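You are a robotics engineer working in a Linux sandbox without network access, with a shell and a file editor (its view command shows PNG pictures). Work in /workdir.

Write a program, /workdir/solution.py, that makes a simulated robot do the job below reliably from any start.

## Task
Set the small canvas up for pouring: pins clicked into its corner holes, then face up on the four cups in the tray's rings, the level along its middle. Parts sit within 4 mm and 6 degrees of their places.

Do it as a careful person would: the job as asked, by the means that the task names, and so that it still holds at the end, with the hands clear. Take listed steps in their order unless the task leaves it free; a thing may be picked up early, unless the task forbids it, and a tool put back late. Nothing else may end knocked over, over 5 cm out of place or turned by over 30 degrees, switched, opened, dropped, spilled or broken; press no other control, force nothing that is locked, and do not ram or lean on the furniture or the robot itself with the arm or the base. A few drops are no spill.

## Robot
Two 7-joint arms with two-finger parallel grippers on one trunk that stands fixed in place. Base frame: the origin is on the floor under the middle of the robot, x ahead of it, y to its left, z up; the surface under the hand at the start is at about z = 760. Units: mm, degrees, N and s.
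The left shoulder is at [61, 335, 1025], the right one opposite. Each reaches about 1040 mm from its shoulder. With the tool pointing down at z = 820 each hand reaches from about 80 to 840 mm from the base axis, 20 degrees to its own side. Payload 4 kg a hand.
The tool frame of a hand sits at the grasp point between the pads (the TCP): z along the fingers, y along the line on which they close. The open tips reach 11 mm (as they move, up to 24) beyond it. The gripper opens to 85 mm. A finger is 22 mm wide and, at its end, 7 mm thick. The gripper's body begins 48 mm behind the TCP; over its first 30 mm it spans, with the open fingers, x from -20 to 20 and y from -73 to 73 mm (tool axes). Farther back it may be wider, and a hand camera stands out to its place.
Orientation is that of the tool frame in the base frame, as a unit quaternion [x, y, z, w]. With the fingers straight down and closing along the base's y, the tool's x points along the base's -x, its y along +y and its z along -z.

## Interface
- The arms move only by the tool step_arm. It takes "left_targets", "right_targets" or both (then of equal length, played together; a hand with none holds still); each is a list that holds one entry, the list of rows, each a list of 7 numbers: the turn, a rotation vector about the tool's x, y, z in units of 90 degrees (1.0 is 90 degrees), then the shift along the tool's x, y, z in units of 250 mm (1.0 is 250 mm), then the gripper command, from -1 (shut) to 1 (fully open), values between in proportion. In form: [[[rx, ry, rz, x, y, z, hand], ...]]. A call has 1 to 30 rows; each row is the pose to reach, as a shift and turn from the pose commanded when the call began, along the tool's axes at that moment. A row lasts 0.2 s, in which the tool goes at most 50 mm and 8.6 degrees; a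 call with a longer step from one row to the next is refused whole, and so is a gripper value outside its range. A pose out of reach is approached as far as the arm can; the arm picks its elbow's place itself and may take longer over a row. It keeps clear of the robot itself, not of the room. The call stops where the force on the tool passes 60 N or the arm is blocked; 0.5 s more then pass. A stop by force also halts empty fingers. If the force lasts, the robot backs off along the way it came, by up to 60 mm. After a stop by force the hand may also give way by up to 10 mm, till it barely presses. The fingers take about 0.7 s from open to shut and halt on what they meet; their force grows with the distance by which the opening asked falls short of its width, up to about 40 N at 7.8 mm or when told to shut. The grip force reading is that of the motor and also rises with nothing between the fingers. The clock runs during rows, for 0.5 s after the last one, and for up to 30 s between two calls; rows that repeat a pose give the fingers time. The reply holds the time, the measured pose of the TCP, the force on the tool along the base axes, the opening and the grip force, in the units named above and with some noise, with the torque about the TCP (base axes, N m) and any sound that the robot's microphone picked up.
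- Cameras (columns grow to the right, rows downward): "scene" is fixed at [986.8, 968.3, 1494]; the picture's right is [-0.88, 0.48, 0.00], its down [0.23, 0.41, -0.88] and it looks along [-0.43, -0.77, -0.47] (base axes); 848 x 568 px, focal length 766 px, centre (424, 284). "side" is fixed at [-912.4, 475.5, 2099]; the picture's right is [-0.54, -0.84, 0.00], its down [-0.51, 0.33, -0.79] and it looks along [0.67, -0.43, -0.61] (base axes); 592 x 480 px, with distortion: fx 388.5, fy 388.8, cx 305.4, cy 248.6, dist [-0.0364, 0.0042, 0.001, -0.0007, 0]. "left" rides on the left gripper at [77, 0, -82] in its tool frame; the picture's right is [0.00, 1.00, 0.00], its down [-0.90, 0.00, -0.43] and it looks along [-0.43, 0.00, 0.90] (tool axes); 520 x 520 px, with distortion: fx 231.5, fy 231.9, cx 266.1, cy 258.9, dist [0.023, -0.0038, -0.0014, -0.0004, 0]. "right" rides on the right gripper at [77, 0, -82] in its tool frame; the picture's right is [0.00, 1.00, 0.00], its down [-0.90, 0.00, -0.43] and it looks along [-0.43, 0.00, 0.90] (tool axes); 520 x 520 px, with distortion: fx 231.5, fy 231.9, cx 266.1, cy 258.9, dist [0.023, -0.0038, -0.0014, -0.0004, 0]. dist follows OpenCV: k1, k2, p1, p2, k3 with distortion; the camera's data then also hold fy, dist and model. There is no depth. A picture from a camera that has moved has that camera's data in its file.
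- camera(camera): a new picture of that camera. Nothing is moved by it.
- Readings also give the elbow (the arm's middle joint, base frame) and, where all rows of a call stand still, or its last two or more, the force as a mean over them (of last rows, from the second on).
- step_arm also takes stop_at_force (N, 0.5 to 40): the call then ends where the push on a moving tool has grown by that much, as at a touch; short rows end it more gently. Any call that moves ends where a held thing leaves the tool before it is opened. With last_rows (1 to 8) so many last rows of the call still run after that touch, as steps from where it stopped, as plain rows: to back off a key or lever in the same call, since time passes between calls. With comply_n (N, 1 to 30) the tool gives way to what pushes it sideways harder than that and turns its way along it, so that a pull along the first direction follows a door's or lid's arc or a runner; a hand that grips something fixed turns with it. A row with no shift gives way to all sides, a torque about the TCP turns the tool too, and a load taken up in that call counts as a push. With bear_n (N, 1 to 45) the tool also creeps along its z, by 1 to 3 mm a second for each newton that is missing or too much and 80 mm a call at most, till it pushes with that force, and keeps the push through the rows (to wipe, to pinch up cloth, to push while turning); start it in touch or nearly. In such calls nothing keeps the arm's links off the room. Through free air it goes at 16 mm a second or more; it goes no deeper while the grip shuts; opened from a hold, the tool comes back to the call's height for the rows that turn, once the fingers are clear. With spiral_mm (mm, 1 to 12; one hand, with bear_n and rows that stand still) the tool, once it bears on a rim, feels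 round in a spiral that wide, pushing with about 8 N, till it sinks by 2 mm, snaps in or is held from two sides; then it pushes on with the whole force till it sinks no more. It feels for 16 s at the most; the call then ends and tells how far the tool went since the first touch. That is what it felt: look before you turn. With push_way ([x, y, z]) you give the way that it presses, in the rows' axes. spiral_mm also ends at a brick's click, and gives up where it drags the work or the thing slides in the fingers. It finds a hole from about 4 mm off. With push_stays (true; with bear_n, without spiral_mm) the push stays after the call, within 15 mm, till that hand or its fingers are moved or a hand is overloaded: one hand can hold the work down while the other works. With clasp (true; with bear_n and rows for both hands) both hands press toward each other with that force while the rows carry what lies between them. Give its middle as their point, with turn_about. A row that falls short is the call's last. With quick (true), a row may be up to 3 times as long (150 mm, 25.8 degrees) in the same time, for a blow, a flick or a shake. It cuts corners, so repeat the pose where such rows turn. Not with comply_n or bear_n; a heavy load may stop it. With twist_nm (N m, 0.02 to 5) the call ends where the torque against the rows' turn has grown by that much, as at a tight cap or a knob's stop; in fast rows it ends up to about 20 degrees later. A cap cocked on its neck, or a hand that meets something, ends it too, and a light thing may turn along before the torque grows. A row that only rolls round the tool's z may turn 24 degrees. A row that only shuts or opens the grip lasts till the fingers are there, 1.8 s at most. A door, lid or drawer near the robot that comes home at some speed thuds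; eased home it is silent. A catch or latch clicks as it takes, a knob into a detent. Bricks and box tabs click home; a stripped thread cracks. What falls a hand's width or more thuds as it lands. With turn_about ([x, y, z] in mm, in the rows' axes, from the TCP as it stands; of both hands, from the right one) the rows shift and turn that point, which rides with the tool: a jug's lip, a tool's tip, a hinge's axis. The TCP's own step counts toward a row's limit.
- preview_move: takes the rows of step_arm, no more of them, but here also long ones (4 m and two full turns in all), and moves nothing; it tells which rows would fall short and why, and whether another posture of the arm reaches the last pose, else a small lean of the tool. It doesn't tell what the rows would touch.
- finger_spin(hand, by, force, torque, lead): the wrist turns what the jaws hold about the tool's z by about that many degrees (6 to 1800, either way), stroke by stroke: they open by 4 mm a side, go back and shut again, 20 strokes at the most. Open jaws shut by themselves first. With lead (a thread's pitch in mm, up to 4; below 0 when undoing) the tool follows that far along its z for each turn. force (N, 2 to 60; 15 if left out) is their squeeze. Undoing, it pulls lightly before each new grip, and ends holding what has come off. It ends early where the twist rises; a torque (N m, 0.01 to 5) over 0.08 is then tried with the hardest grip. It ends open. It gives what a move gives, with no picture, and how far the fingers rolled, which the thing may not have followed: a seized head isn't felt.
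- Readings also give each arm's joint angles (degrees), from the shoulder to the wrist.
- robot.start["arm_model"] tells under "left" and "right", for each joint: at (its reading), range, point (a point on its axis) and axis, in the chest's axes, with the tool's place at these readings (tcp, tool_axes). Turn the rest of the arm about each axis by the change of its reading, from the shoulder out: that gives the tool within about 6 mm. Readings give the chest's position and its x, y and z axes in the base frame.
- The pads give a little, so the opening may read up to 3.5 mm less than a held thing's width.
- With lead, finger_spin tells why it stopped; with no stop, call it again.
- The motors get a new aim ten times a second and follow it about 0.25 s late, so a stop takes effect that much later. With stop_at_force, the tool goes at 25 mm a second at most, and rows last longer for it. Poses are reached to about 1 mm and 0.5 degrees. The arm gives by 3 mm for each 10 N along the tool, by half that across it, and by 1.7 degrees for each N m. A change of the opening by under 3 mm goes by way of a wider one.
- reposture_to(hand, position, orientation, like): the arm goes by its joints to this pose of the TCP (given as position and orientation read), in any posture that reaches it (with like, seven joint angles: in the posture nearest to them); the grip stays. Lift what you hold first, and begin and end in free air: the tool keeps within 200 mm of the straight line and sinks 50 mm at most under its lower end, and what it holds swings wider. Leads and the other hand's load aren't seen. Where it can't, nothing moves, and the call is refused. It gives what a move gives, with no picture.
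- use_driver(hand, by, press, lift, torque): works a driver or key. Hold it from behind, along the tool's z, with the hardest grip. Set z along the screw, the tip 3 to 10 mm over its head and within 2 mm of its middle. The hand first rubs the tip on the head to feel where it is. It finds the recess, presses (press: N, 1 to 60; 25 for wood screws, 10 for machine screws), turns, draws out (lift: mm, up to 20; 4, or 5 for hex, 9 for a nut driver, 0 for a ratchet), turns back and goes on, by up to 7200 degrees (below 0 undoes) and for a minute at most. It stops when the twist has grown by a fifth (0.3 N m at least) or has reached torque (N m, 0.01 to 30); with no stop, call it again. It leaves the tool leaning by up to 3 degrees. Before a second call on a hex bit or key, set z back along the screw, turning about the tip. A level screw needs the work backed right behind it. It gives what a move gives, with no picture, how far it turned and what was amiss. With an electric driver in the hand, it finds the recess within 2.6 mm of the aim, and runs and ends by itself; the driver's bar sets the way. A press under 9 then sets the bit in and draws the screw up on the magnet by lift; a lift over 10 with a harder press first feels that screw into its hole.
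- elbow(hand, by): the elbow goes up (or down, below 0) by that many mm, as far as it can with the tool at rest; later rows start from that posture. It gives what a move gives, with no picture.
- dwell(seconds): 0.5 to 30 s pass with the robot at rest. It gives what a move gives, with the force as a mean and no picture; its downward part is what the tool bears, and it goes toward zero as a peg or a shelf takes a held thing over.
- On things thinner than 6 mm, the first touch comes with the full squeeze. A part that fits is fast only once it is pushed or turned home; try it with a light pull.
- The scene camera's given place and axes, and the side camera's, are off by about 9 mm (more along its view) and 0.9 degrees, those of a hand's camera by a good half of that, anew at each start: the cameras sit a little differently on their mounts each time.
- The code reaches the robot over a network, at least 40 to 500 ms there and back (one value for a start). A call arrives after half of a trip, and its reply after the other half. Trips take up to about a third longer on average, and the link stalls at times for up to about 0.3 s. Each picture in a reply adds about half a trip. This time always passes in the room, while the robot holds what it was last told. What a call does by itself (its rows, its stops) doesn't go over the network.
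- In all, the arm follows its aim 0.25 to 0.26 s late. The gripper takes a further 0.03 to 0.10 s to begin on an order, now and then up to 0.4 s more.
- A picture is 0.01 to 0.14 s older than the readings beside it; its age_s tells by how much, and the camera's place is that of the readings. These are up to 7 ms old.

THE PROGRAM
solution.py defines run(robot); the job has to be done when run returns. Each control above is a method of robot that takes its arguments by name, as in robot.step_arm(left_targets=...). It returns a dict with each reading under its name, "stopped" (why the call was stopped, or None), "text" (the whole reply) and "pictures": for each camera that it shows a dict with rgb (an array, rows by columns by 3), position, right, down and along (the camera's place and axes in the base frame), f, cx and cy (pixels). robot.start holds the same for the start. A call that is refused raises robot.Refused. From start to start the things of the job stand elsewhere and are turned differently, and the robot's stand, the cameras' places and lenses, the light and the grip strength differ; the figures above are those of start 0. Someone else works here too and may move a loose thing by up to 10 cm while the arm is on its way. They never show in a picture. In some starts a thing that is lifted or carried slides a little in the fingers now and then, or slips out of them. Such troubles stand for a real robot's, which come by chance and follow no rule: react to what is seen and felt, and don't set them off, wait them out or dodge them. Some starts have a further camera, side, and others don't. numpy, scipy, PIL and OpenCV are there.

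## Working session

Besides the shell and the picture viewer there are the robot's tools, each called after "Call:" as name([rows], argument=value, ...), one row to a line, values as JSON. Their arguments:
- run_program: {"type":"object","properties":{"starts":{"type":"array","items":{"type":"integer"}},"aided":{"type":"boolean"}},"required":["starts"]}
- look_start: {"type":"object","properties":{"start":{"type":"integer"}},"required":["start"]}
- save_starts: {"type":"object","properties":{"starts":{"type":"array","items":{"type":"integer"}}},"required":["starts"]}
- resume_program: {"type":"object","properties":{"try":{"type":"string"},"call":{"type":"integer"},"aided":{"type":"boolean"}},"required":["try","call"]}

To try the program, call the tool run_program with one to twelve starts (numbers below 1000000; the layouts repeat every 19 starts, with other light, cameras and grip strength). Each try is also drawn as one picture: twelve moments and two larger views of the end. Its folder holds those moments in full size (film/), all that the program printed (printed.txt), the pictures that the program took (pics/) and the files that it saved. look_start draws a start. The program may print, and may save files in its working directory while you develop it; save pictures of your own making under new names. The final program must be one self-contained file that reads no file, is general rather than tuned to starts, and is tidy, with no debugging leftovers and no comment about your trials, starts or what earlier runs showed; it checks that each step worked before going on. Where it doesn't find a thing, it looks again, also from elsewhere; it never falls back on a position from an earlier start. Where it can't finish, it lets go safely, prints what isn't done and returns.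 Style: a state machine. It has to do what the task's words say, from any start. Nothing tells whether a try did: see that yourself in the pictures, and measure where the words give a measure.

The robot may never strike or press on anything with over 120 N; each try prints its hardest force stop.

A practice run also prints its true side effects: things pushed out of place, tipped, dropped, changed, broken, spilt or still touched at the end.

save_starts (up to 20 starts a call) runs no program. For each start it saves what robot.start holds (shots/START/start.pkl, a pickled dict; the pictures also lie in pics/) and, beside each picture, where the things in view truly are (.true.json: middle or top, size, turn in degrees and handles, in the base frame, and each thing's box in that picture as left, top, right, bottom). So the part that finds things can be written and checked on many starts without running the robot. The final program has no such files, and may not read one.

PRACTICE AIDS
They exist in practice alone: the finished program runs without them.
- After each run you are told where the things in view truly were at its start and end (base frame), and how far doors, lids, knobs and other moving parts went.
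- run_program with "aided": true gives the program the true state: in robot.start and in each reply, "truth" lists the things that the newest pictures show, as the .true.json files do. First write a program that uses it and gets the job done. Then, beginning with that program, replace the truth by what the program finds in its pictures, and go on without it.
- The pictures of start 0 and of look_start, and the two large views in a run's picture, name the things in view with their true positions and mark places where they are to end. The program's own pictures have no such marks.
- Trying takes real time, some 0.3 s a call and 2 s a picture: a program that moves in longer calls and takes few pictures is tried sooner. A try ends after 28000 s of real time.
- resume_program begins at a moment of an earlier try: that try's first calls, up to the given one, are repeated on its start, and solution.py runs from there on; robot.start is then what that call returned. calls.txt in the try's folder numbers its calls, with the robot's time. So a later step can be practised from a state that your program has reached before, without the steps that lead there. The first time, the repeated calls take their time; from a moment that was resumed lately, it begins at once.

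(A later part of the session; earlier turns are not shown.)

```bash
cd /workdir && cat src/h_arm.py src/i_scene.py src/j_grips.py
```

```text
# ---------------------------------------------------------------- the arms

LOADS = {"pin": grid([-13, 0, 13, PIN_TIP], [-6, 6], [-6, 6]),
         "cup": np.vstack([CUP_RIM * heading(np.arange(0, 360, 30.0)) + z * UP for z in (-CUP_HALF, 0)]),
         "canvas": grid(np.linspace(-1, 1, 11), np.linspace(-1, 1, 9), [-1, 3.9]) * CANVAS,
         "level": grid(np.linspace(-1, 1, 11), [-1, 1], [-1, 1]) * LEVEL}


class Setback(Exception):
    """A step went wrong in a way that a fresh look may mend."""


class Rig:
    """The robot and its newest readings."""

    def __init__(self, robot):
        self.robot, self.reading, self.snaps = robot, robot.start, 0

    def call(self, control, **arguments):
        try:
            self.reading = getattr(self.robot, control)(**arguments)
        except self.robot.Refused as refusal:
            raise Setback(f"{control} was refused: {refusal}") from None
        self.snaps += "snap" in str(self.reading.get("heard"))
        return self.reading


class Arm:
    FAST, CARRY, SLOW = (45.0, 8.0), (25.0, 7.0), (10.0, 3.0)   # mm and degrees a row

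    def __init__(self, rig, side):
        self.rig, self.side = rig, side
        start = rig.robot.start
        chest = Pose(start["chest position"], Rotation.from_matrix(np.array(start["chest axes"]).T).as_matrix())
        self.kin = Kinematics(start["arm_model"][side], chest)
        self.mount = np.zeros(6)
        self.opening = OPEN
        self.held, self.hold, self.grasp_width = None, None, 0.0    # the name, pose and width of what it holds
        self.sign = 1 if side == "left" else -1
        self.home = Pose([400, 410 * self.sign, 1060], hand_down(0))

    def read(self, name):
        return self.rig.reading[f"{self.side}_{name}"]

    @property
    def pose(self):
        return Pose(self.read("position"), Rotation.from_quat(self.read("orientation")).as_matrix())

    @property
    def joints(self):
        return np.array(self.read("joint angles"), float)

    @property
    def width(self):
        return self.read("gripper_width")

    @property
    def force(self):
        return np.array(self.rig.reading.get(f"{self.side}_mean force", self.read("ft_force")), float)

    def holds(self):
        return self.held is not None and self.width > self.opening + 2

    def skin(self):
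        load = [self.hold.out(LOADS[self.held])] if self.held else []
        return np.vstack([hand_points(round(max(self.width, self.opening))), *load])

    def step(self, steps, **options):
        """Play steps given in the tool's frame. Tells whether a touch that was asked for ended them."""
        rows = [[*map(float, rotvec(s.R) / 90), *map(float, s.p / 250), self.opening / 42.5 - 1] for s in steps]
        reply = self.rig.call("step_arm", **{f"{self.side}_targets": [rows]}, **options)
        stopped = reply["stopped"]
        if stopped and "spiral_mm" not in options and "as much as was asked" not in stopped:
            raise Setback(f"the {self.side} arm {stopped}")
        if self.held and not self.holds():
            raise Setback(f"the {self.held} has slipped out of the {self.side} hand")
        if self.held and abs(self.width - self.grasp_width) > 3:
            self.grasp_width = self.width
            raise Setback(f"the {self.held} has shifted in the {self.side} hand")
        return bool(stopped)

    def follow(self, poses, pace=FAST, rest=1, **options):
        """Go along straight lines through the poses; a pose given twice is a short halt."""
        rows, last = [], self.pose
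        for pose in poses:
            count = max(1, int(np.ceil(max(np.divide(last.gap(pose), pace)) - 1e-6)))
            rows += [last.toward(pose, (i + 1) / count) for i in range(count)]
            last = pose
        rows += [last] * rest
        origin = self.pose
        for chunk in np.array_split(np.array(rows), np.ceil(len(rows) / 21)):
            if self.step([origin.inv() @ row for row in chunk], **options):
                return True
            origin = chunk[-1]
        return False

    def move(self, pose, pace=FAST, **options):
        return self.follow([pose], pace, **options)

    def settle(self, pose, tolerance=0.7):
        """Correct the tool's place until it is as near to the pose as asked."""
        for attempt in range(6):
            distance, angle = self.pose.gap(pose)
            if distance <= tolerance + 0.1 * attempt and angle <= 0.6 + 0.1 * attempt:
                return
            self.move(pose, self.SLOW)
        if self.pose.gap(pose)[0] > tolerance + 3:
            raise Setback(f"the {self.side} hand doesn't come to its place")

    def lower(self, pose, force):
        """Feel the way to a pose. Tells by how many mm a touch kept the tool above it."""
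        self.move(pose, self.SLOW, stop_at_force=force)
        return self.pose.p[2] - pose.p[2]

    def rise(self, height):
        self.move(self.pose.raised(height), self.CARRY)

    def set_fingers(self, opening):
        self.opening = float(opening)
        self.step([Pose()] * 3)

    def route(self, target, joints, blocks, margin):
        """The lowest way up, across and down that clears the blocks; the wrist turns joint by joint."""
        start, first = self.pose, self.joints
        count = int(max(start.gap(target)[0] / 44, np.abs(joints - first)[4:].sum() / 7, 1)) + 1
        shares = np.linspace(0, 1, count + 1)
        axes = [start.R] + [self.kin.forward(first + s * (joints - first)).R for s in shares[1:-1]] + [target.R]
        skin = np.array([self.skin() @ R.T for R in axes])
        for height in np.arange(min(start.p[2], target.p[2]), 1120, 15.0):
            a, b = (np.append(p[:2], max(p[2], height)) for p in (start.p, target.p))
            places = a + shares[:, None] * (b - a)
            if clearance(blocks, skin + places[:, None]) >= margin:
                break
        across = [Pose(p, R) for p, R in zip(places, axes)]
        return across[:1] * 2 * int(a[2] > start.p[2]) + across[1:] + [across[-1], target] * int(b[2] > target.p[2])

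    def travel(self, target, blocks, then=(), margin=18.0, rest=1):
        """Go to a pose, in a posture from which the poses in `then` can be reached too."""
        postures = self.kin.plan([target, *then])[1]
        if postures is None:
            raise Setback(f"the {self.side} arm can't reach {np.round(target.p)}")
        joints = postures[0]
        for _ in range(3):
            if abs(self.joints[0]) > 100:
                self.untwist(blocks)
            self.follow(self.route(target, joints, blocks, margin), self.CARRY if self.held else self.FAST, rest)
            distance, angle = self.pose.gap(target)
            if distance < 8 and angle < 2 and (self.joints[5] > 0 or joints[5] < 45):
                return
            self.untwist(blocks)
        raise Setback(f"the {self.side} arm fell short of {np.round(target.p)}")

    def untwist(self, blocks):
        """Go home and take the plain elbow-up posture there."""
        joints = self.kin.plan([self.home])[1][0]
        self.rise(max(0.0, self.home.p[2] - self.pose.p[2]))
        for last_try in (False, True):
            try:
                self.rig.call("reposture_to", hand=self.side, position=self.home.p.tolist(),
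                              orientation=Rotation.from_matrix(self.home.R).as_quat().tolist(), like=joints.tolist())
                return
            except Setback:
                if not last_try:
                    self.follow(self.route(self.home, joints, blocks, 30), self.CARRY)

    def look(self):
        picture = self.rig.robot.camera(camera=self.side)["pictures"][self.side]
        return View(picture, self.pose.p, self.mount, self.width)

    def inspect(self, point, distance, blocks, count=2, leans=(-25, -12, 0, 12, 25), spin=0.0):
        """Pictures of a point from different directions; `spin` rewards a different yaw as well."""
        options = []
        for yaw in range(-180, 180, 20):
            for lean in leans:
                pose = watching(point, distance, yaw, lean)
                ease, postures = self.kin.plan([pose])
                if ease > 0 and clearance(blocks, pose.out(self.skin())) > 20:
                    options.append((pose, postures[0], 0.3 * ease - 0.1 * abs(lean)))
        if len(options) < count:
            raise Setback(f"the {self.side} camera can't be brought over {np.round(point)}")

        def worth(option):
            pose, joints, ease = option
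            novelty = min((min(angle_between(pose.R[:, 2], view.tool.R[:, 2]), 28)
                           + spin * min(abs(wrap(pose.yaw - view.tool.yaw)), 80) for view in views), default=0)
            return novelty + ease - 0.04 * np.abs(joints - self.joints)[4:].sum()

        views = []
        for _ in range(count):
            self.travel(max(options, key=worth)[0], blocks, rest=2)
            views.append(self.look())
        return views


def watching(point, distance, yaw, lean=0.0):
    """The tool pose whose camera has the point at that distance, in the free part of its picture."""
    R = hand_down(yaw, lean)
    return Pose(point - R @ (CAMERA_PLACE + distance * unit([-0.1, 0, 1])), R)


# ---------------------------------------------------------------- what is known of the table

def sits(thing, place, distance=3.0, angle=3.0):
    """Whether a thing that looks the same both ways round is at a place."""
    return (thing is not None and np.linalg.norm(thing.p - place.p) < distance
            and abs(wrap(thing.yaw - place.yaw, 180)) < angle and angle_between(thing.R[:, 2], place.R[:, 2]) < angle + 1)


def same_way(thing, before):
    """The pose of a thing that looks the same both ways round, with its x as near as can be to that of another pose."""
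    turned = thing is not None and before is not None and thing.R[:, 0] @ before.R[:, 0] < 0
    return thing @ Pose(R=rot_z(180)) if turned else thing


def face_down(canvas):
    return canvas is not None and canvas.R[2, 2] > 0


class Scene:
    """Where the things were last seen. The canvas's z points out of its back."""

    def __init__(self):
        self.tray = self.board = self.cork = self.canvas = self.level = None
        self.pins, self.cups = [], []       # the loose pins, and all cups
        self.filled = set()                 # corners of the canvas in which a pin stands

    @property
    def bench(self):
        """The middle of the board's top, with x pointing away from the robot."""
        return self.board @ Pose(BOARD[2] * UP, rot_z(-90))

    def surroundings(self):
        """The zones off the board in which the table's other things stand."""
        card = self.bench @ Pose([3, 439, 0], rot_z(27))
        zones = [(self.bench, 215, 600, -600, 520, 850), (self.bench, 235, 600, -600, 520, 895),
                 (self.bench, 110, 240, -640, -510, 875),
                 (card, 0, 220, 0, 450, 825), (card, 40, 220, 0, 450, 895), (card, 85, 220, 0, 450, 1010)]
        return [Block(frame.out([(x0 + x1) / 2, (y0 + y1) / 2, 0]), frame.yaw, [(x1 - x0) / 2, (y1 - y0) / 2], top)
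                for frame, x0, x1, y0, y1, top in zones]

    def hole(self, corner):
        return self.canvas.out(CORNERS[corner] + CANVAS[2] * UP)

    def ring(self, corner):
        return self.tray.out(CORNERS[corner] + (FLOOR_Z - BOARD_Z - TRAY[2]) * UP)

    def cup_in(self, corner):
        """The cup that stands properly in that ring, if any."""
        place = self.ring(corner) + CUP_HALF * UP
        return next((cup for cup in self.cups
                     if np.linalg.norm(cup.p - place) < 3 and angle_between(cup.R[:, 2], UP) < 3.5), None)

    def cups_stand(self):
        return all(self.cup_in(corner) for corner in range(4))

    def tray_is_covered(self):
        return self.canvas is not None and not face_down(self.canvas) and self.canvas.gap(self.canvas_place())[0] < 120

    def canvas_place(self):
        """Where the canvas belongs: face up, its pins on the cups."""
        return Pose([*self.tray.p[:2], SEAT_Z + 2 * PIN_HALF + CANVAS[2]], hand_down(self.tray.yaw))

    def level_place(self):
        return Pose(self.canvas.p + (CANVAS[2] + LEVEL[2]) * UP, rot_z(self.canvas.yaw))

    def blocks(self, *without):
        """Everything that a hand must keep clear of."""
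        def wanted(things):
            return [thing for thing in things if thing is not None and not any(thing is other for other in without)]

        def box(thing, half, **more):
            return Block(thing.p, thing.yaw, np.abs(rot_z(-thing.yaw) @ thing.R)[:2] @ half,
                         thing.p[2] + np.abs(thing.R[2]) @ half, **more)

        blocks = [box(self.board, BOARD), box(self.tray, TRAY, wall=7), Block(self.tray.p, self.tray.yaw, TRAY[:2], FLOOR_Z)]
        blocks += [Block(self.ring(corner), 0, [0, 0], RING_Z + 3.5, RING_RADIUS + 2, 4) for corner in range(4)]
        blocks += [box(cork, CORK) for cork in wanted([self.cork])] + [box(level, LEVEL) for level in wanted([self.level])]
        blocks += [pin_block(pin) for pin in wanted(self.pins)]
        for cup in wanted(self.cups):
            tilt = np.hypot(*cup.R[:2, 2])
            blocks += [Block(cup.out([0, 0, z]), 0, [0, 0], cup.out([0, 0, z + 9])[2] + radius * tilt, radius)
                       for z, radius in ((-17, 30), (0, 27), (17, 24))]
        for canvas in wanted([self.canvas]):
            blocks.append(box(canvas, CANVAS, wall=BAR if face_down(canvas) else None))
            blocks += [Block(self.hole(corner), 0, [0, 0], self.hole(corner)[2] + 2 * PIN_HALF, PIN_RADIUS)
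                       for corner in self.filled if face_down(canvas)]
        return blocks + self.surroundings()

    def support(self, point):
        """The height of table, board or tray under a point."""
        if within(*np.abs(self.tray.into(point)[:2]), TRAY):
            return FLOOR_Z
        return BOARD_Z if within(*np.abs(self.board.into(point)[:2]), BOARD) else TABLE_Z

    def free_places(self, near, room, least):
        """Places on board or tray that have that much room round them, or the least that will do; near ones first."""
        places = self.bench.out(grid(np.arange(-120, 121, 20), np.arange(-340, 341, 20), [0]))
        places[:, 2] = [self.support(place) for place in places]
        standing = [block for block in self.blocks() if block.frame.p[2] > FLOOR_Z + 1]
        free = np.min([block.across(places) for block in standing], 0)
        if self.canvas is not None:
            free[within(*np.abs(self.canvas.into(places))[:, :2].T, CANVAS)] = -1
        order = np.argsort(0.03 * np.linalg.norm(places - near, axis=1) - np.minimum(free, room))
        return [places[i] for i in order if free[i] >= least]

    def may_hold_loose_pin(self, places):
        """Red things count as loose pins only near the board, and not at the canvas's holes."""
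        own = self.bench.into(places)
        allowed = (own[..., 0] > -260) & (np.abs(own[..., 1]) < 560)
        for block in self.surroundings():
            allowed &= block.across(places) > 0
        for corner in self.filled:
            allowed &= np.linalg.norm((places - self.hole(corner))[..., :2], axis=-1) > 26
        return allowed


# ---------------------------------------------------------------- ways to hold things

@dataclass
class Grip:
    """A way to take a thing: the tool's pose, the opening to come with, the thing's pose in the shut hand,
    its width there, and by how much less than that the fingers are told to shut."""
    tool: Pose
    opening: float
    hold: Pose
    merit: float = 0.0
    width: float = 0.0
    squeeze: float = OPEN


def reach_ease(arm, pose, lift=45.0):
    """How easily the arm comes down on a pose from above (minus infinity: not at all)."""
    return arm.kin.plan([pose.raised(lift), pose])[0]


def clear_grips(arm, grips, blocks, least=0.8):
    """The grips that the arm can reach with that much room to spare, about the best first."""
    grips = sorted(grips, key=lambda grip: -grip.merit)
    for first in range(0, len(grips), 48):
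        batch, rated = grips[first:first + 48], []
        rooms = np.minimum(*(hand_room(blocks, [grip.tool for grip in batch], [grip.opening - shut for grip in batch])
                             for shut in (0, 7)))
        for grip, room in zip(batch, rooms):
            ease = reach_ease(arm, grip.tool) if room >= least else -np.inf
            if np.isfinite(ease):
                rated.append(replace(grip, merit=grip.merit + 0.2 * ease + 2 * min(room, 4)))
        yield from sorted(rated, key=lambda grip: -grip.merit)


def placings(hold, pose, opening, yaws=range(0, 360, 15)):
    """Ways to bring a held thing to a pose, turned about the vertical as suits the arm."""
    return [Grip(Pose(pose.p, rot_z(yaw) @ pose.R) @ hold.inv(), opening, hold) for yaw in yaws]


def pin_grips(pin, leans, depths=(7, 4.5), sways=(0,), slides=(0,)):
    """Grips across a pin's head. With a positive lean the fingers point toward the needle and stop short of the
    flange, so that the pin can be stood in a hole. The depth is how far their lowest corner reaches past the axis."""
    rolls = sways if abs(pin.R[2, 0]) < 0.7 else range(0, 360, 20)
    approaches = ((32, 0, 0), (25, 0, -3), (25, 3, -5), (25, -3, -5), (25, 6, -25), (25, -6, -25))
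    for lean, camera, roll, depth, slide in product(leans, (180, 0), rolls, depths, slides):
        R = hand_down(camera, lean if camera == 0 else -lean)
        cos, sin = heading(lean)[:2]
        tips = np.array([np.sign(lean) * (10.3 - 11 * cos) + slide, 0, 11 * abs(sin) - depth])
        tool = Pose(tips - tip_reach(2 * PIN_RADIUS) * R[:, 2], R)
        placed = pin @ Pose(R=turn([1, 0, 0], roll)) @ tool
        for opening, shift, cost in approaches if placed.R[2, 2] < -0.45 else ():
            merit = 3 * depth - 0.3 * abs(lean - leans[0]) + 4 * (camera == 180) - 10 * abs(placed.R[2, 1]) - abs(slide)
            yield Grip(placed.shifted(shift * placed.R[:, 1]), opening, tool.inv(), merit + cost, 2 * PIN_RADIUS)


def pin_end_grips(pin):
    """Grips between knob and needle, for a pin that lies close alongside something."""
    for yaw, lean, aside, opening in product((90, -90), (0, 12, -12, 24, -24), (0, 3.5, -3.5, 6, -6), (52, 45)):
        R, length = hand_down(yaw, lean), PIN_HALF + PIN_TIP
        tips = np.array([(PIN_TIP - PIN_HALF) / 2, aside, 11 * abs(np.sin(np.radians(lean))) - 7])
        tool = Pose(tips - tip_reach(length) * R[:, 2], R)
        yield Grip(pin @ tool, opening, tool.inv(), 0.5 * opening - 20 - abs(aside) - 0.3 * abs(lean), length, 5)


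def pin_presses(knob):
    """Ways to put the shut fingertips on a pin's knob."""
    for yaw, lean in product(range(0, 360, 30), (0, 12, 24, 36)):
        R = hand_down(yaw, lean)
        yield Grip(Pose(knob - R @ [-11.0 * np.sign(lean), 0, tip_reach(0)], R), 8, Pose(), -0.3 * lean)


def cup_grips(cup):
    for yaw, lean, opening in product(range(0, 360, 20), (0, 10, 20, 30), (72, 60)):
        R = hand_down(yaw, lean)
        tips = (CUP_HALF - 20 + 5 * np.sin(np.radians(lean))) * UP
        tool = Pose(tips - tip_reach(2 * CUP_TOP + 6) * R[:, 2], R)
        yield Grip(cup @ tool, opening, tool.inv(), 0.3 * opening - 0.35 * lean, 2 * CUP_TOP + 6.5, 5)


def bar_grips(canvas):
    """Grips from above across a bar of the canvas's frame."""
    for side, camera, lean, opening in product((0, 90, 180, 270), (90, -90), (0, 15, -15), (50, 42)):
        on_long_bar = side % 180 == 90
        R = hand_down(side + camera, lean)
        tips = (CANVAS[int(on_long_bar)] - BAR / 2) * heading(side) + (11 * abs(np.sin(np.radians(lean))) - 4) * UP
        tool = Pose(tips - tip_reach(BAR) * R[:, 2], R)
        yield Grip(canvas @ tool, opening, tool.inv(), 8 * on_long_bar + 0.5 * opening - 0.4 * abs(lean), BAR)


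def edge_grips(canvas):
    """Grips from the robot's right that pinch the canvas's short edge between two pins."""
    end = -np.sign(canvas.R[1, 0])
    for swing, up in product((0, 15, -15, 30, -30), (1, -1)):
        way = -end * heading(swing)
        R = np.array([np.cross(up * UP, way), up * UP, way]).T
        tool = Pose([end * (CANVAS[0] - 26), 0, 0] - tip_reach(2 * CANVAS[2]) * way, R)
        yield Grip(canvas @ tool, 44, tool.inv(), -0.5 * abs(swing), 2 * CANVAS[2])


def rolling(tool, way, height=0.0):
    """Half a turn about the fingers, in steps."""
    return [tool.raised(height) @ Pose(R=rot_z(way * angle)) for angle in range(0, 181, 20)]


def hands_apart(one, other):
    """The gap between two half-open hands in these poses."""
    return np.linalg.norm(one.out(hand_points(45))[:, None] - other.out(hand_points(45)), axis=-1).min()


def level_grips(level, places=(0, 12, -12)):
    """Grips from above across the level, however it lies."""
    height, flat = np.abs(level.R[2]) @ LEVEL, Pose(level.p, rot_z(level.yaw))
    for place, yaw, lean, gap, spare in product(places, (0, 180), (0, 10, -10, 20, -20, 30, -30), (24, 11), (3, 10)):
        R = hand_down(yaw, lean)
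        tips = np.array([place, 0, spare - height + 11 * abs(np.sin(np.radians(lean)))])
        tool = flat @ Pose(tips - tip_reach(level_width(level)) * R[:, 2], R)
        merit = 0.4 * gap - spare - 0.35 * abs(lean) - 0.3 * abs(place - places[0])
        if spare < height:
            yield Grip(tool, level_width(level) + gap, tool.inv() @ level, merit, level_width(level))


def level_width(level):
    """How wide the level is between fingers that come from above."""
    return 2 * (LEVEL[1] if abs(level.R[2, 2]) > 0.7 else LEVEL[2])
```

```bash
cd /workdir && sed -n 1,330p src/k_job.py
```

```text
# ---------------------------------------------------------------- the job

class State(Enum):
    SURVEY = auto()
    CHOOSE = auto()
    PICK_PIN = auto()
    TURN_PIN = auto()
    SEAT_PIN = auto()
    PRESS_PIN = auto()
    PICK_CUP = auto()
    PLACE_CUP = auto()
    LIFT_CANVAS = auto()
    PASS_CANVAS = auto()
    LAY_CANVAS = auto()
    REGRIP_CANVAS = auto()
    PICK_LEVEL = auto()
    STAND_LEVEL = auto()
    LAY_LEVEL = auto()
    CHECK = auto()
    RECOVER = auto()
    FINISH = auto()
    GIVE_UP = auto()
    DONE = auto()


def first(options, failure):
    option = next(iter(options), None)
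    if option is None:
        raise Setback(failure)
    return option


def require(condition, failure):
    if not condition:
        raise Setback(failure)


class Job:
    """The state machine. Each state is a method of the same name that returns the next state."""

    MOST_SETBACKS, MOST_VISITS = 8, 20

    def __init__(self, robot):
        self.rig = Rig(robot)
        self.left, self.right = self.arms = Arm(self.rig, "left"), Arm(self.rig, "right")
        self.scene = Scene()
        self.state = State.SURVEY
        self.clicked = set()                # corners whose pin is known to be home
        self.setbacks, self.visits = 0, Counter()

    def advance(self):
        self.visits[self.state] += 1
        if self.state is not State.CHOOSE and self.visits[self.state] > self.MOST_VISITS:
            self.state = State.GIVE_UP
        try:
            self.state = getattr(self, self.state.name.lower())()
        except Setback as setback:
            self.setbacks += 1
            print(f"{self.state.name}: {setback}")
            self.state = State.RECOVER if self.setbacks < self.MOST_SETBACKS else State.GIVE_UP

    # ------------------------------------------------------------ looking round

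    def look_round(self):
        """Pictures of the whole table, each time from slightly different places."""
        scene, views = self.scene, []
        blocks = scene.blocks() if scene.board else [Block([600, 0], 0, [500, 900], 900)]
        shift = 35 * (self.setbacks % 3 > 0) * heading(137.0 * self.setbacks)
        for arm in self.arms:
            arm.travel(arm.home, blocks)
        for arm in self.arms:
            if arm.held != "canvas":
                for x, y, lean in ((480, 380, 5), (630, 380, 8), (630, 130, 8), (480, 130, 5)):
                    arm.travel(Pose([x, y * arm.sign, 1060] + shift, hand_down(0, lean)), blocks, rest=2)
                    views.append(arm.look())
                arm.travel(arm.home, blocks)
        return views

    def survey(self):
        scene, views = self.scene, self.look_round()
        if scene.tray is None:
            self.calibrate(find_tray(views))
        scene.board = scene.board or find_board(views)
        require(scene.board, "the board isn't in sight")
        if not self.holder("canvas"):
            scene.canvas = same_way(find_canvas_back(views) or find_canvas_face(views), scene.canvas)
            require(scene.canvas, "the canvas isn't in sight")
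        if not scene.tray_is_covered():
            tray = find_tray(views)
            require(tray, "the tray isn't in sight")
            scene.tray = fit(tray_shape, same_way(tray, scene.tray), views, FLAT, (5, 3, 2))[0]
            scene.cups = [cup for cup, share in find_cups(views)[:4] if share > 0.6]
        if face_down(scene.canvas):
            scene.filled = {corner for corner in range(4) if pin_in_hole(views, scene.hole(corner))}
            self.clicked &= scene.filled
            scene.pins = find_pins(views, scene.may_hold_loose_pin)
        scene.cork = find_cork(views, scene.canvas)
        scene.level = None if self.holder("level") else self.search_level(views)
        return State.CHOOSE

    def calibrate(self, tray):
        """Find how each hand camera sits on its mount, from pictures of the tray's rings."""
        require(tray, "the tray isn't in sight")
        blocks = [Block(tray.p, 0, [230, 900], 825), Block(tray.p + [420, 0, 0], 0, [240, 900], 895)]
        for arm in self.arms:
            views = arm.inspect(tray.p, 230, blocks, 5, spin=0.5)
            arm.travel(arm.home, blocks)
            arm.mount[:] = 0
            tray, share = fit(tray_shape, tray, views, [10, 10, 0.2, 0, 0, 4], (14, 8, 4, 2, 2), arm.mount)
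            require(share > 0.8, f"the {arm.side} camera's pictures of the tray don't agree")
        self.scene.tray = tray

    def choose(self):
        """The next step, from what is known of the table and the hands."""
        scene = self.scene
        if self.holder("pin"):
            return State.TURN_PIN
        if self.holder("cup"):
            return State.PLACE_CUP
        if self.holder("level"):
            return self.level_step()
        if self.left.held:
            return State.PASS_CANVAS
        if face_down(scene.canvas) and len(self.clicked) < 4:
            return State.PRESS_PIN if scene.filled - self.clicked else State.PICK_PIN
        if not scene.cups_stand():
            return State.PICK_CUP
        if self.right.held:
            return State.LAY_CANVAS
        if face_down(scene.canvas):
            return State.LIFT_CANVAS
        if not sits(scene.canvas, scene.canvas_place(), self.tolerance(State.REGRIP_CANVAS)):
            return State.REGRIP_CANVAS
        if not sits(scene.level, scene.level_place(), self.tolerance(State.LAY_LEVEL)):
            return State.PICK_LEVEL
        return State.FINISH

    def tolerance(self, state):
        """How far off its place a thing may be left: well within what the task allows, unless that has failed twice."""
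        return 2.5 if self.visits[state] < 2 else 4.0

    def recover(self):
        """Draw the hands back from whatever they were at."""
        if self.right.held == "canvas" and self.right.holds():
            self.left.held = None
        for arm in self.arms:
            if not arm.holds():
                arm.held = None
                if arm.opening < arm.width + 8:
                    arm.set_fingers(min(OPEN, max(arm.width, arm.grasp_width) + 14))
                if arm.pose.R[2, 2] > -0.4:
                    arm.move(arm.pose.back(50), Arm.SLOW)
            if arm.pose.p[2] < 920 or arm.pose.R[2, 2] < -0.4 and arm.pose.p[2] < 1000:
                arm.rise(50)
        return State.PASS_CANVAS if self.left.held == "canvas" else State.SURVEY

    def finish(self):
        for arm in self.arms:
            arm.travel(arm.home, self.scene.blocks())
        print("The canvas is set up for pouring.")
        return State.DONE

    def give_up(self):
        """Put down what the hands hold, take them away, and tell what is missing."""
        scene = self.scene
        for arm in self.arms:
            try:
                if arm.holds():
                    self.put_down(arm)
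                arm.rise(max(0.0, arm.home.p[2] - arm.pose.p[2]))
            except Setback as setback:
                print(f"While letting go: {setback}")
        cups_stand = scene.tray is not None and scene.cups_stand()
        canvas_sits = cups_stand and sits(scene.canvas, scene.canvas_place())
        steps = {"pins in the canvas": len(self.clicked) == 4, "cups in the rings": cups_stand,
                 "canvas on the cups": canvas_sits,
                 "level on the canvas": canvas_sits and sits(scene.level, scene.level_place())}
        print("Not done:", ", ".join(step for step, done in steps.items() if not done) or "parking the hands")
        return State.DONE

    # ------------------------------------------------------------ taking and leaving

    def take(self, arm, grip, name, still_there):
        """Come down on a thing, look once more, and shut the fingers on it."""
        arm.opening = grip.opening
        arm.travel(grip.tool.raised(45), self.scene.blocks(), then=[grip.tool], rest=2)
        require(still_there(arm.look()), f"the {name} has moved")
        require(arm.lower(grip.tool.raised(14), 5) < 4, f"something is in the way to the {name}")
        arm.settle(grip.tool.raised(14))
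        require(arm.lower(grip.tool, 4) < 3, f"the fingers don't get round the {name}")
        arm.settle(grip.tool, 1.0)
        self.shut(arm, name, grip, Pose((grip.tool @ grip.hold).p, arm.pose.R @ grip.hold.R))

    def shut(self, arm, name, grip, thing):
        """Shut the fingers on a thing; they draw it to their middle."""
        arm.set_fingers(max(0.0, grip.width - grip.squeeze))
        require(abs(arm.width - grip.width + 1) < 3.5 and arm.width > arm.opening + 2, f"the fingers missed the {name}")
        arm.held, arm.hold, arm.grasp_width = name, arm.pose.inv() @ thing, arm.width
        arm.hold.p[1] = grip.hold.p[1]

    def placing(self, arm, pose, opening, yaws=range(0, 360, 15), least=0.8):
        """The tool pose that brings the held thing to a pose with the least turning."""
        options = [replace(grip, merit=-0.05 * arm.pose.gap(grip.tool)[1]) for grip in placings(arm.hold, pose, opening, yaws)]
        return first(clear_grips(arm, options, self.scene.blocks(), least), f"the {arm.held} can't be brought to its place").tool

    def set_down(self, arm, place, force, tolerance):
        """Bring the held thing to a pose from above, until it bears on what is under it. Tells how high it stays."""
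        home = place @ arm.hold.inv()
        arm.move(home.raised(11), Arm.SLOW)
        arm.settle(home.raised(10))
        for tries_left in (3, 2, 1, 0):
            arm.lower(home.raised(-3), force)
            if np.linalg.norm((arm.pose.p - home.p)[:2]) < tolerance or not tries_left:
                return arm.pose.p[2] - home.p[2]
            arm.move(home.shifted([0, 0, max(arm.pose.p[2] - home.p[2], 0) + 6]), Arm.SLOW)

    def release(self, arm, opening, rise=45):
        """Open the fingers and take them away: a level hand goes back first."""
        arm.held = None
        arm.set_fingers(opening)
        if arm.pose.R[2, 2] > -0.4:
            arm.move(arm.pose.back(50), Arm.SLOW)
        arm.rise(rise)

    def put_down(self, arm):
        """Set the held thing down, turned as it is, on the freest place in reach."""
        skin, thing = arm.skin() @ arm.pose.R.T, arm.pose @ arm.hold
        offset = (arm.pose.p - thing.p) * [1, 1, 0] - skin[:, 2].min() * UP
        poses = (Pose(place + offset, arm.pose.R) for place in self.scene.free_places(thing.p, 80, 0))
        pose = first((pose for pose in poses if reach_ease(arm, pose) > 0), f"there is no place for the {arm.held}")
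        arm.travel(pose.raised(40), self.scene.blocks(), then=[pose])
        arm.lower(pose.raised(-3), 2)
        self.release(arm, min(OPEN, arm.width + 18))

    def holder(self, name):
        return next((arm for arm in self.arms if arm.held == name), None)

    def clear_the_way(self, arm):
        """Park the other arm."""
        other = self.right if arm is self.left else self.left
        if other.pose.gap(other.home)[0] > 30:
            other.travel(other.home, self.scene.blocks())

    def look_at_load(self, arm, views, shape, slack, good):
        """Measure how far the held thing has slid between the pads. Tells whether it was seen well enough."""
        thing, share = refit(shape, arm.pose @ arm.hold, views, slack, good + 0.25)
        if share > good:
            arm.hold = arm.pose.inv() @ thing
        return share > good

    # ------------------------------------------------------------ pins

    def look_at_pin(self, pin):
        scene = self.scene
        views = self.left.inspect(pin.p, 185, scene.blocks(), 3)
        near = find_pins(views, scene.may_hold_loose_pin, centre=pin.p[:2], half=(55, 55))
        scene.pins = near + [other for other in scene.pins if np.abs(other.p - pin.p).max() > 50
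                             and all(other.gap(new)[0] > 12 for new in near)]
        return first(sorted(near, key=lambda new: new.gap(pin)[0]), "the pin is no longer where it was seen")

    def slanting_grip(self, pin):
        """A grip with which the pin can go straight into a hole."""
        return next(clear_grips(self.left, pin_grips(pin, (45, 35, 55)), self.scene.blocks(pin)), None)

    def steep_grip(self, pin):
        """Any grip with which the pin can be laid down better."""
        across = list(pin_grips(pin, (0, 20, -20, -45), (7, 4.5, 3), (0, 13, -13), (0, 8, -8)))
        lengthwise, blocks = list(pin_end_grips(pin)), self.scene.blocks(pin)
        return next((grip for least in (1.2, 0.3) for grips in (across, lengthwise)
                     for grip in clear_grips(self.left, grips, blocks, least)), None)

    def pick_pin(self):
        scene, arm = self.scene, self.left

        def handiness(pin):
            slanting = self.slanting_grip(pin)
            grip = slanting or self.steep_grip(pin)
            return grip.merit + 20 * bool(slanting) if grip else -np.inf

        def still_there(view):
            seen, merit = PinOutlines([view], pin.p).fit(pin, [2, 2, 0.3, 0, 1, 4], (1.0, 0.5))
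            return merit > 0.3 and seen.gap(pin)[0] < 3

        require(scene.pins, "no loose pin is in sight")
        pin = self.look_at_pin(max(scene.pins, key=handiness))
        grip = self.slanting_grip(pin)
        direct = grip is not None and grip.merit > 10
        if not direct:
            grip = self.steep_grip(pin)
            require(grip, "the fingers have no room round the pin")
        self.take(arm, grip, "pin", still_there)
        scene.pins.remove(pin)
        arm.rise(30)
        return State.SEAT_PIN if direct else State.TURN_PIN

    def look_at_canvas(self):
        scene = self.scene
        views = self.left.inspect(scene.canvas.p, 235, scene.blocks(), 2, (-12, 0, 12, 25))
        canvas, share = refit(canvas_back_shape, scene.canvas, views, [6, 6, 0.3, 0.3, 0.3, 3], 0.75)
        require(share > 0.55, "the canvas is no longer where it was seen")
        scene.canvas = canvas
        return views

    def turn_pin(self):
        """Lay the held pin on a free place, pointing so that a slanting grip can take it."""
        scene, arm = self.scene, self.left
        blocks, opening = scene.blocks(), max(30, arm.width + 12)

        def layings():
            for place in scene.free_places(arm.pose.p, 47, 22):
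                for yaw in (180, 225, 135, 270, 90):
                    pin = pin_pose(place + (PIN_RADIUS + 0.6) * UP, heading(yaw))
                    swings = [pin_pose(pin.p, heading(yaw + by)) for by in (-15, 15)]
                    if all(next(clear_grips(arm, pin_grips(swung, (45,), (7,)), blocks), None) for swung in swings):
                        yield from ((pin, grip) for grip in clear_grips(arm, placings(arm.hold, pin, opening, [0]), blocks))

        pin, laying = first(layings(), "there is no free place for the pin")
        arm.travel(laying.tool.raised(25), blocks, then=[laying.tool], rest=2)
        self.look_at_load(arm, [arm.look()], held_pin_shape, [1, 0.3, 0.5, 0, 0, 0], 0.6)
        arm.lower((pin @ arm.hold.inv()).raised(-1.5), 2)
        self.release(arm, opening)
        scene.pins.append(pin)
        return State.PICK_PIN

    def seat_pin(self):
        scene, arm = self.scene, self.left
        corner = max(set(range(4)) - scene.filled, key=lambda i: np.linalg.norm(scene.hole(i) - arm.kin.shoulder))
        self.look_at_canvas()
        home = self.placing(arm, pin_pose(scene.hole(corner) + PIN_HALF * UP, -UP), 30, least=-4)
        upright = home.R @ arm.hold.R
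```

```bash
cd /workdir && sed -n 331,660p src/k_job.py
```

```text
        arm.travel(home.shifted(34 * UP - 42 * heading(azimuth(home.R[:, 2]))), scene.blocks(), then=[home], rest=2)
        view = arm.look()
        self.look_at_load(arm, [view], held_pin_shape, [0.5, 1.5, 2, 0, 4, 6], 0.6)
        scene.canvas, share = fit(corner_shape(corner), scene.canvas, [view], [1, 1, 0, 0, 0, 0.1], (4, 2))
        require(share > 0.35, "the canvas has moved")
        home = Pose(scene.hole(corner) + PIN_HALF * UP, upright) @ arm.hold.inv()
        arm.move(home.raised(32), Arm.CARRY, rest=0)
        needle = PIN_TIP - PIN_HALF
        arm.move(home.raised(needle + 4), Arm.SLOW)
        arm.settle(home.raised(needle + 2.5), 0.5)
        snaps = self.rig.snaps
        try:
            if arm.lower(home.raised(-4), 7) - 4 > needle - 3.5:
                arm.step([Pose()] * 3, bear_n=9, spiral_mm=4, push_way=(arm.pose.R.T @ -UP).tolist())
            entered = arm.pose.p[2] - home.p[2] < needle - 3.5
            if entered and self.rig.snaps == snaps:
                arm.lower(home.raised(-20), 14)
        except Setback:
            self.release(arm, 30)       # a needle that is in its hole would lift the canvas along
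            raise
        require(entered, "the needle doesn't find its hole")
        scene.filled.add(corner)
        if self.rig.snaps > snaps:
            self.clicked.add(corner)
        self.release(arm, 30)
        return State.CHOOSE

    def press_pin(self):
        scene, arm = self.scene, self.left
        corner = min(scene.filled - self.clicked)
        pin = pin_in_hole(self.look_at_canvas(), scene.hole(corner))
        require(pin, "the pin isn't in its hole")
        knob = pin.out([-PIN_HALF, 0, 0])
        press = first(clear_grips(arm, pin_presses(knob + 4 * UP), scene.blocks(), -2), "the pin's knob is out of reach").tool
        arm.opening = 0.0
        arm.travel(press.raised(15), scene.blocks(), then=[press])
        arm.settle(press.raised(5), 1.0)
        snaps = self.rig.snaps
        arm.lower(press.raised(-30), 18)
        arm.rise(45)
        if self.rig.snaps == snaps:
            pin = pin_in_hole(self.look_at_canvas(), scene.hole(corner))
            require(pin and pin.p[2] - PIN_HALF - scene.hole(corner)[2] < 1.5, "the pin doesn't click home")
        self.clicked.add(corner)
        return State.CHOOSE

    # ------------------------------------------------------------ cups

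    def refit_tray(self, views):
        tray, share = refit(tray_shape, self.scene.tray, views, [3, 3, 0, 0, 0, 1.5], 0.5)
        require(share > 0.3 and tray.gap(self.scene.tray)[0] < 6, "the tray is no longer where it was seen")
        self.scene.tray = tray

    def free_ring(self):
        """The farthest ring that lacks its cup and isn't covered by another."""
        scene = self.scene
        free = [corner for corner in range(4)
                if all(np.linalg.norm((cup.p - scene.ring(corner))[:2]) > 2 * CUP_RIM + 8 for cup in scene.cups)]
        return max(free, key=lambda corner: np.linalg.norm(scene.ring(corner) - self.right.kin.shoulder), default=None)

    def pick_cup(self):
        scene = self.scene
        placed = [scene.cup_in(corner) for corner in range(4)]
        loose = [cup for cup in scene.cups if not any(cup is other for other in placed)]
        seen = first(sorted(loose, key=lambda cup: cup.gap(scene.tray)[0]), "a cup isn't in sight")
        arms = [arm for arm in (self.right, self.left) if not arm.held]
        self.clear_the_way(arms[0])
        cup, share = fit_cup(seen, arms[0].inspect(seen.p, 205, scene.blocks()))
        require(share > 0.6, "the cup is no longer where it was seen")
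        scene.cups.remove(seen)
        corner, blocks = self.free_ring(), scene.blocks()
        scene.cups.append(cup)
        require(corner is not None, "no ring is free")
        place = Pose(scene.ring(corner) + CUP_HALF * UP)
        arm, grip = first(((arm, grip) for arm in arms for grip in clear_grips(arm, cup_grips(cup), blocks, 2)
                           if next(clear_grips(arm, placings(grip.hold, place, 62, range(0, 360, 30)), blocks), None)),
                          "the cup can't be taken")

        def still_there(view):
            seen, share = fit(cup_shape, cup, [view], [2, 2, 0.3, 0.3, 0.3, 0], (4, 2))
            return share > 0.35 and seen.gap(cup)[0] < 3

        self.clear_the_way(arm)
        self.take(arm, grip, "cup", still_there)
        scene.cups.remove(cup)
        arm.rise(25)
        return State.PLACE_CUP

    def place_cup(self):
        scene, arm, corner = self.scene, self.holder("cup"), self.free_ring()
        require(corner is not None, "no ring is free")
        home = self.placing(arm, Pose(scene.ring(corner) + CUP_HALF * UP), 62)
        arm.travel(home.raised(30), scene.blocks(), then=[home], rest=2)
        view = arm.look()
        self.refit_tray([view])
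        require(self.look_at_load(arm, [view], cup_shape, [2, 2, 1, 3, 3, 0], 0.3), "the cup isn't where the fingers took it")
        cup = arm.pose @ arm.hold
        place = Pose(scene.ring(corner) + CUP_HALF * UP, align(cup.R[:, 2], UP) @ cup.R)
        self.set_down(arm, place, 3, 1.8)
        self.release(arm, 62, 50)
        cup, share = fit_cup(place, arm.inspect(place.p, 205, scene.blocks() + [Block(place.p, 0, [0, 0], 830, 30)]))
        require(share > 0.55, "the cup doesn't stand where it was put")
        scene.cups.append(cup)
        require(scene.cup_in(corner), "the cup isn't down in its ring")
        return State.CHOOSE

    # ------------------------------------------------------------ the canvas

    def hand_over_plan(self, hold):
        """Where the left hand offers the canvas, how the right one takes it, and which way round that one turns it."""
        scene, left, right = self.scene, self.left, self.right
        blocks, place = scene.blocks(scene.canvas), scene.canvas_place()
        for (x, y), yaw, height in product(((20, 250), (-30, 220), (60, 220), (0, 150)), (90, -90), (915, 945)):
            station = Pose([*scene.bench.out([x, y, 0])[:2], height], rot_z(yaw))
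            offer = station @ hold.inv()
            if not next(clear_grips(left, [Grip(offer, 50, hold)], blocks, 10), None):
                continue
            for grip in sorted(edge_grips(station), key=lambda grip: -grip.merit):
                laying = same_way(place, station) @ grip.hold.inv()
                room = clearance(blocks, np.array([laying.back(by).out(hand_points(36)) for by in (0, 25, 50)]))
                if hands_apart(offer, grip.tool) < 25 or room < 6:
                    continue
                for way in (1, -1):
                    poses = rolling(grip.tool, way)
                    swept = np.array([pose.out(np.vstack([hand_points(18), grip.hold.out(LOADS["canvas"])])) for pose in poses])
                    if (clearance(blocks, swept) > 15
                            and right.kin.plan([grip.tool.back(60), *poses, laying, laying.back(50)])[0] > 0):
                        return offer, grip, way
        return None

    def lift_canvas(self):
        scene, arm = self.scene, self.left
        self.clear_the_way(arm)
        self.look_at_canvas()
        canvas = scene.canvas
        grip = first((grip for grip in clear_grips(arm, bar_grips(canvas), scene.blocks()) if self.hand_over_plan(grip.hold)),
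                     "the canvas can't be taken")
        self.take(arm, grip, "canvas",
                  lambda view: fit(canvas_back_shape, canvas, [view], [0.5, 0.5, 0, 0, 0, 0.2], [3])[1] > 0.4)
        scene.canvas = None
        arm.move(arm.pose.raised(12), Arm.SLOW)
        return State.PASS_CANVAS

    def pass_canvas(self):
        """The right hand takes the canvas from the left one and turns it face up."""
        scene, left, right = self.scene, self.left, self.right
        plan = self.hand_over_plan(left.hold)
        require(plan, "the canvas can't be handed over")
        offer, grip, way = plan
        blocks = scene.blocks()
        left.travel(offer, blocks, rest=2)
        right.opening = 56
        right.travel(grip.tool.back(70), blocks, then=rolling(grip.tool, way), rest=2)
        require(self.look_at_load(left, [left.look()], canvas_back_shape, [3, 3, 2, 3, 3, 2], 0.35),
                "the canvas isn't where the fingers took it")
        canvas = left.pose @ left.hold
        self.pinch_edge(canvas, grip)
        self.release(left, 50, 70)
        left.travel(left.home, blocks + [Block(canvas.p, 90, [400, 100], canvas.p[2] + 80)])
        right.follow(rolling(right.pose, way), Arm.CARRY)
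        return State.LAY_CANVAS

    def pinch_edge(self, canvas, grip):
        arm, tool = self.right, canvas @ grip.hold.inv()
        arm.move(tool.back(35), Arm.CARRY)
        require(not arm.move(tool, Arm.SLOW, stop_at_force=4), "the right fingers don't get round the canvas")
        arm.settle(tool, 1.2)
        self.shut(arm, "canvas", grip, canvas)

    def lay_canvas(self):
        """The right hand lays the canvas on the cups while the left one watches."""
        scene, left, arm = self.scene, self.left, self.right

        def place():
            return same_way(scene.canvas_place(), arm.pose @ arm.hold) @ arm.hold.inv()

        def watch(point, distance):
            return left.inspect(point, distance, scene.blocks() + [Block(arm.pose.back(80).p, 90, [240, 110], arm.pose.p[2] + 80)])

        waits = (place().back(back).raised(height) for back in (190, 150, 110, 70) for height in (30, 60))
        arm.travel(first((wait for wait in waits if arm.kin.plan([wait, place()])[0] > 0
                          and clearance(scene.blocks(), wait.out(arm.skin())) > 15), "the tray is out of reach"),
                   scene.blocks(), then=[place()], margin=12)
        self.check_cups(watch(scene.tray.p, 300), arm.pose @ arm.hold)
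        arm.travel(place().raised(26), scene.blocks(), margin=10)
        for _ in range(3):
            before = arm.hold
            require(self.look_at_load(arm, watch(scene.canvas_place().p, 260), canvas_face_shape, [4, 4, 2, 2, 2, 3], 0.5),
                    "the canvas isn't where the fingers took it")
            if max(before.gap(arm.hold)) < 1.5:
                break
            arm.move(place().raised(14), Arm.SLOW)
        require(self.set_down(arm, place() @ arm.hold, 1.5, 1.4) < 6, "something is in the way of the canvas")
        scene.canvas = arm.pose @ arm.hold
        self.release(arm, 36, 90)
        return State.CHECK

    def check_cups(self, views, canvas):
        """Make sure that the cups still stand in their rings, as far as the canvas doesn't hide them."""
        scene = self.scene
        for view in views:
            view.hide(canvas.out(LOADS["canvas"]))
        self.refit_tray(views)
        for cup in scene.cups:
            in_sight = np.mean([view.sees(view.project(cup.out(LOADS["cup"]))) for view in views])
            seen, share = fit(cup_shape, cup, views, [1, 1, 0.3, 1, 1, 0], (3, 2))
            require(in_sight < 0.5 or share > 0.35 and seen.gap(cup)[0] < 4, "a cup has left its ring")

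    def check(self):
        """Measure how canvas and level sit."""
        scene, arm = self.scene, self.left
        self.clear_the_way(arm)
        views = arm.inspect(scene.canvas_place().p, 260, scene.blocks(), 3)
        canvas, share = refit(canvas_face_shape, scene.canvas, views, [4, 4, 2, 2, 2, 3])
        require(share > 0.5, "the canvas isn't where it was put")
        scene.canvas = canvas
        if sits(scene.level, scene.level_place(), 30, 30):
            scene.level = self.search_level(views, centre=canvas.p[:2], half=(130, 130))
            require(scene.level, "the level isn't where it was put")
        return State.CHOOSE

    def regrip_canvas(self):
        """Take the canvas again that lies face up, but not in its place."""
        scene, arm = self.scene, self.right
        self.clear_the_way(arm)
        blocks = scene.blocks(scene.canvas)
        grip = first((grip for grip in clear_grips(arm, edge_grips(scene.canvas), blocks, 3)
                      if arm.kin.plan([grip.tool, same_way(scene.canvas_place(), scene.canvas) @ grip.hold.inv()])[0] > 0),
                     "the canvas's edge is out of reach")
        arm.opening = grip.opening
        arm.travel(grip.tool.back(70), scene.blocks(), then=[grip.tool], margin=10)
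        self.pinch_edge(scene.canvas, grip)
        scene.canvas = None
        arm.move(arm.pose.raised(20), Arm.SLOW)
        return State.LAY_CANVAS

    # ------------------------------------------------------------ the level

    def search_level(self, views, **area):
        """The level on the face-up canvas, or else on table, board or tray."""
        canvas, finds = self.scene.canvas, [find_level(views, self.scene.support, **area)]
        if canvas and not face_down(canvas):
            finds.append(find_level(views, lambda _: canvas.p[2] + CANVAS[2], canvas.p[:2], half=(130, 130)))
        level, merit = best_of(finds)
        return level if merit > 0.65 else None

    def level_step(self):
        """A level that is held by its sides can be laid; one held by top and bottom has to be stood up first."""
        return State.LAY_LEVEL if abs(self.holder("level").hold.R[1, 1]) > 0.7 else State.STAND_LEVEL

    def level_standings(self, arm, hold):
        """Ways to stand the level on the canvas with the fingers just beyond its edge."""
        scene = self.scene
        grips = []
        for x, y, yaw in product((-1, 1), (-1, 1), (0, 90, 180, 270)):
            held_end = rot_z(yaw)[:, 0] * np.sign(hold.inv().p[0])
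            place = np.array([x, y, 0]) * (CANVAS - 30) * np.abs(np.cross(UP, held_end)) + held_end * (CANVAS - 39)
            grips.append(Grip(scene.level_place() @ Pose(place, rot_z(yaw)) @ hold.inv(), 46, hold))
        return clear_grips(arm, grips, scene.blocks(scene.level), 3)

    def pick_level(self):
        scene = self.scene
        require(scene.level, "the level isn't in sight")
        arms = sorted(self.arms, key=lambda arm: np.linalg.norm(scene.level.p - arm.kin.shoulder) + 100 * arm.sign)
        self.clear_the_way(arms[0])
        views = arms[0].inspect(scene.level.p, 215, scene.blocks())
        level = self.search_level(views, centre=scene.level.p[:2], half=(120, 120))
        require(level, "the level is no longer where it was seen")
        scene.level, upright = level, level.R[2, 2] > 0.7
        blocks = scene.blocks(level)

        def can_finish(arm, hold):
            onward = (clear_grips(arm, placings(hold, scene.level_place(), 40, (0, 180)), blocks) if upright
                      else self.level_standings(arm, hold))
            return next(onward, None)

        grips = list(level_grips(level, (0, 12, -12) if upright else (58, -58)))
        arm, grip = first(((arm, grip) for arm in arms for grip in clear_grips(arm, grips, blocks) if can_finish(arm, grip.hold)),
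                          "the level can't be taken")
        self.clear_the_way(arm)
        self.take(arm, grip, "level",
                  lambda view: fit(level_shape, level, [view], [0.5, 0.5, 0, 0, 0, 0.2], [3])[1] > 0.3)
        scene.level = None
        arm.rise(25)
        return self.level_step()

    def stand_level(self):
        scene, arm = self.scene, self.holder("level")
        home = first(self.level_standings(arm, arm.hold), "the level can't be stood up").tool
        arm.travel(home.raised(20), scene.blocks(), then=[home, home.back(50)], margin=12, rest=2)
        place = home @ arm.hold
        self.look_at_load(arm, [arm.look()], level_shape, [3, 2, 0.3, 0.3, 0.3, 3], 0.4)
        self.set_down(arm, place, 1, 3.0)
        scene.level = arm.pose @ arm.hold
        self.release(arm, 46, 70)
        return State.PICK_LEVEL

    def lay_level(self):
        scene, arm = self.scene, self.holder("level")
        home = self.placing(arm, scene.level_place(), 40, (0, 180))
        arm.travel(home.raised(25), scene.blocks(), then=[home], rest=2)
        view, place = arm.look(), home @ arm.hold
        self.look_at_load(arm, [view], level_shape, [3, 0.3, 2, 0.3, 3, 0.3], 0.4)
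        self.set_down(arm, place, 1.5, 1.4)
        scene.level = arm.pose @ arm.hold
        self.release(arm, 40, 50)
        return State.CHECK


def run(robot):
    job = Job(robot)
    while job.state is not State.DONE:
        job.advance()
```

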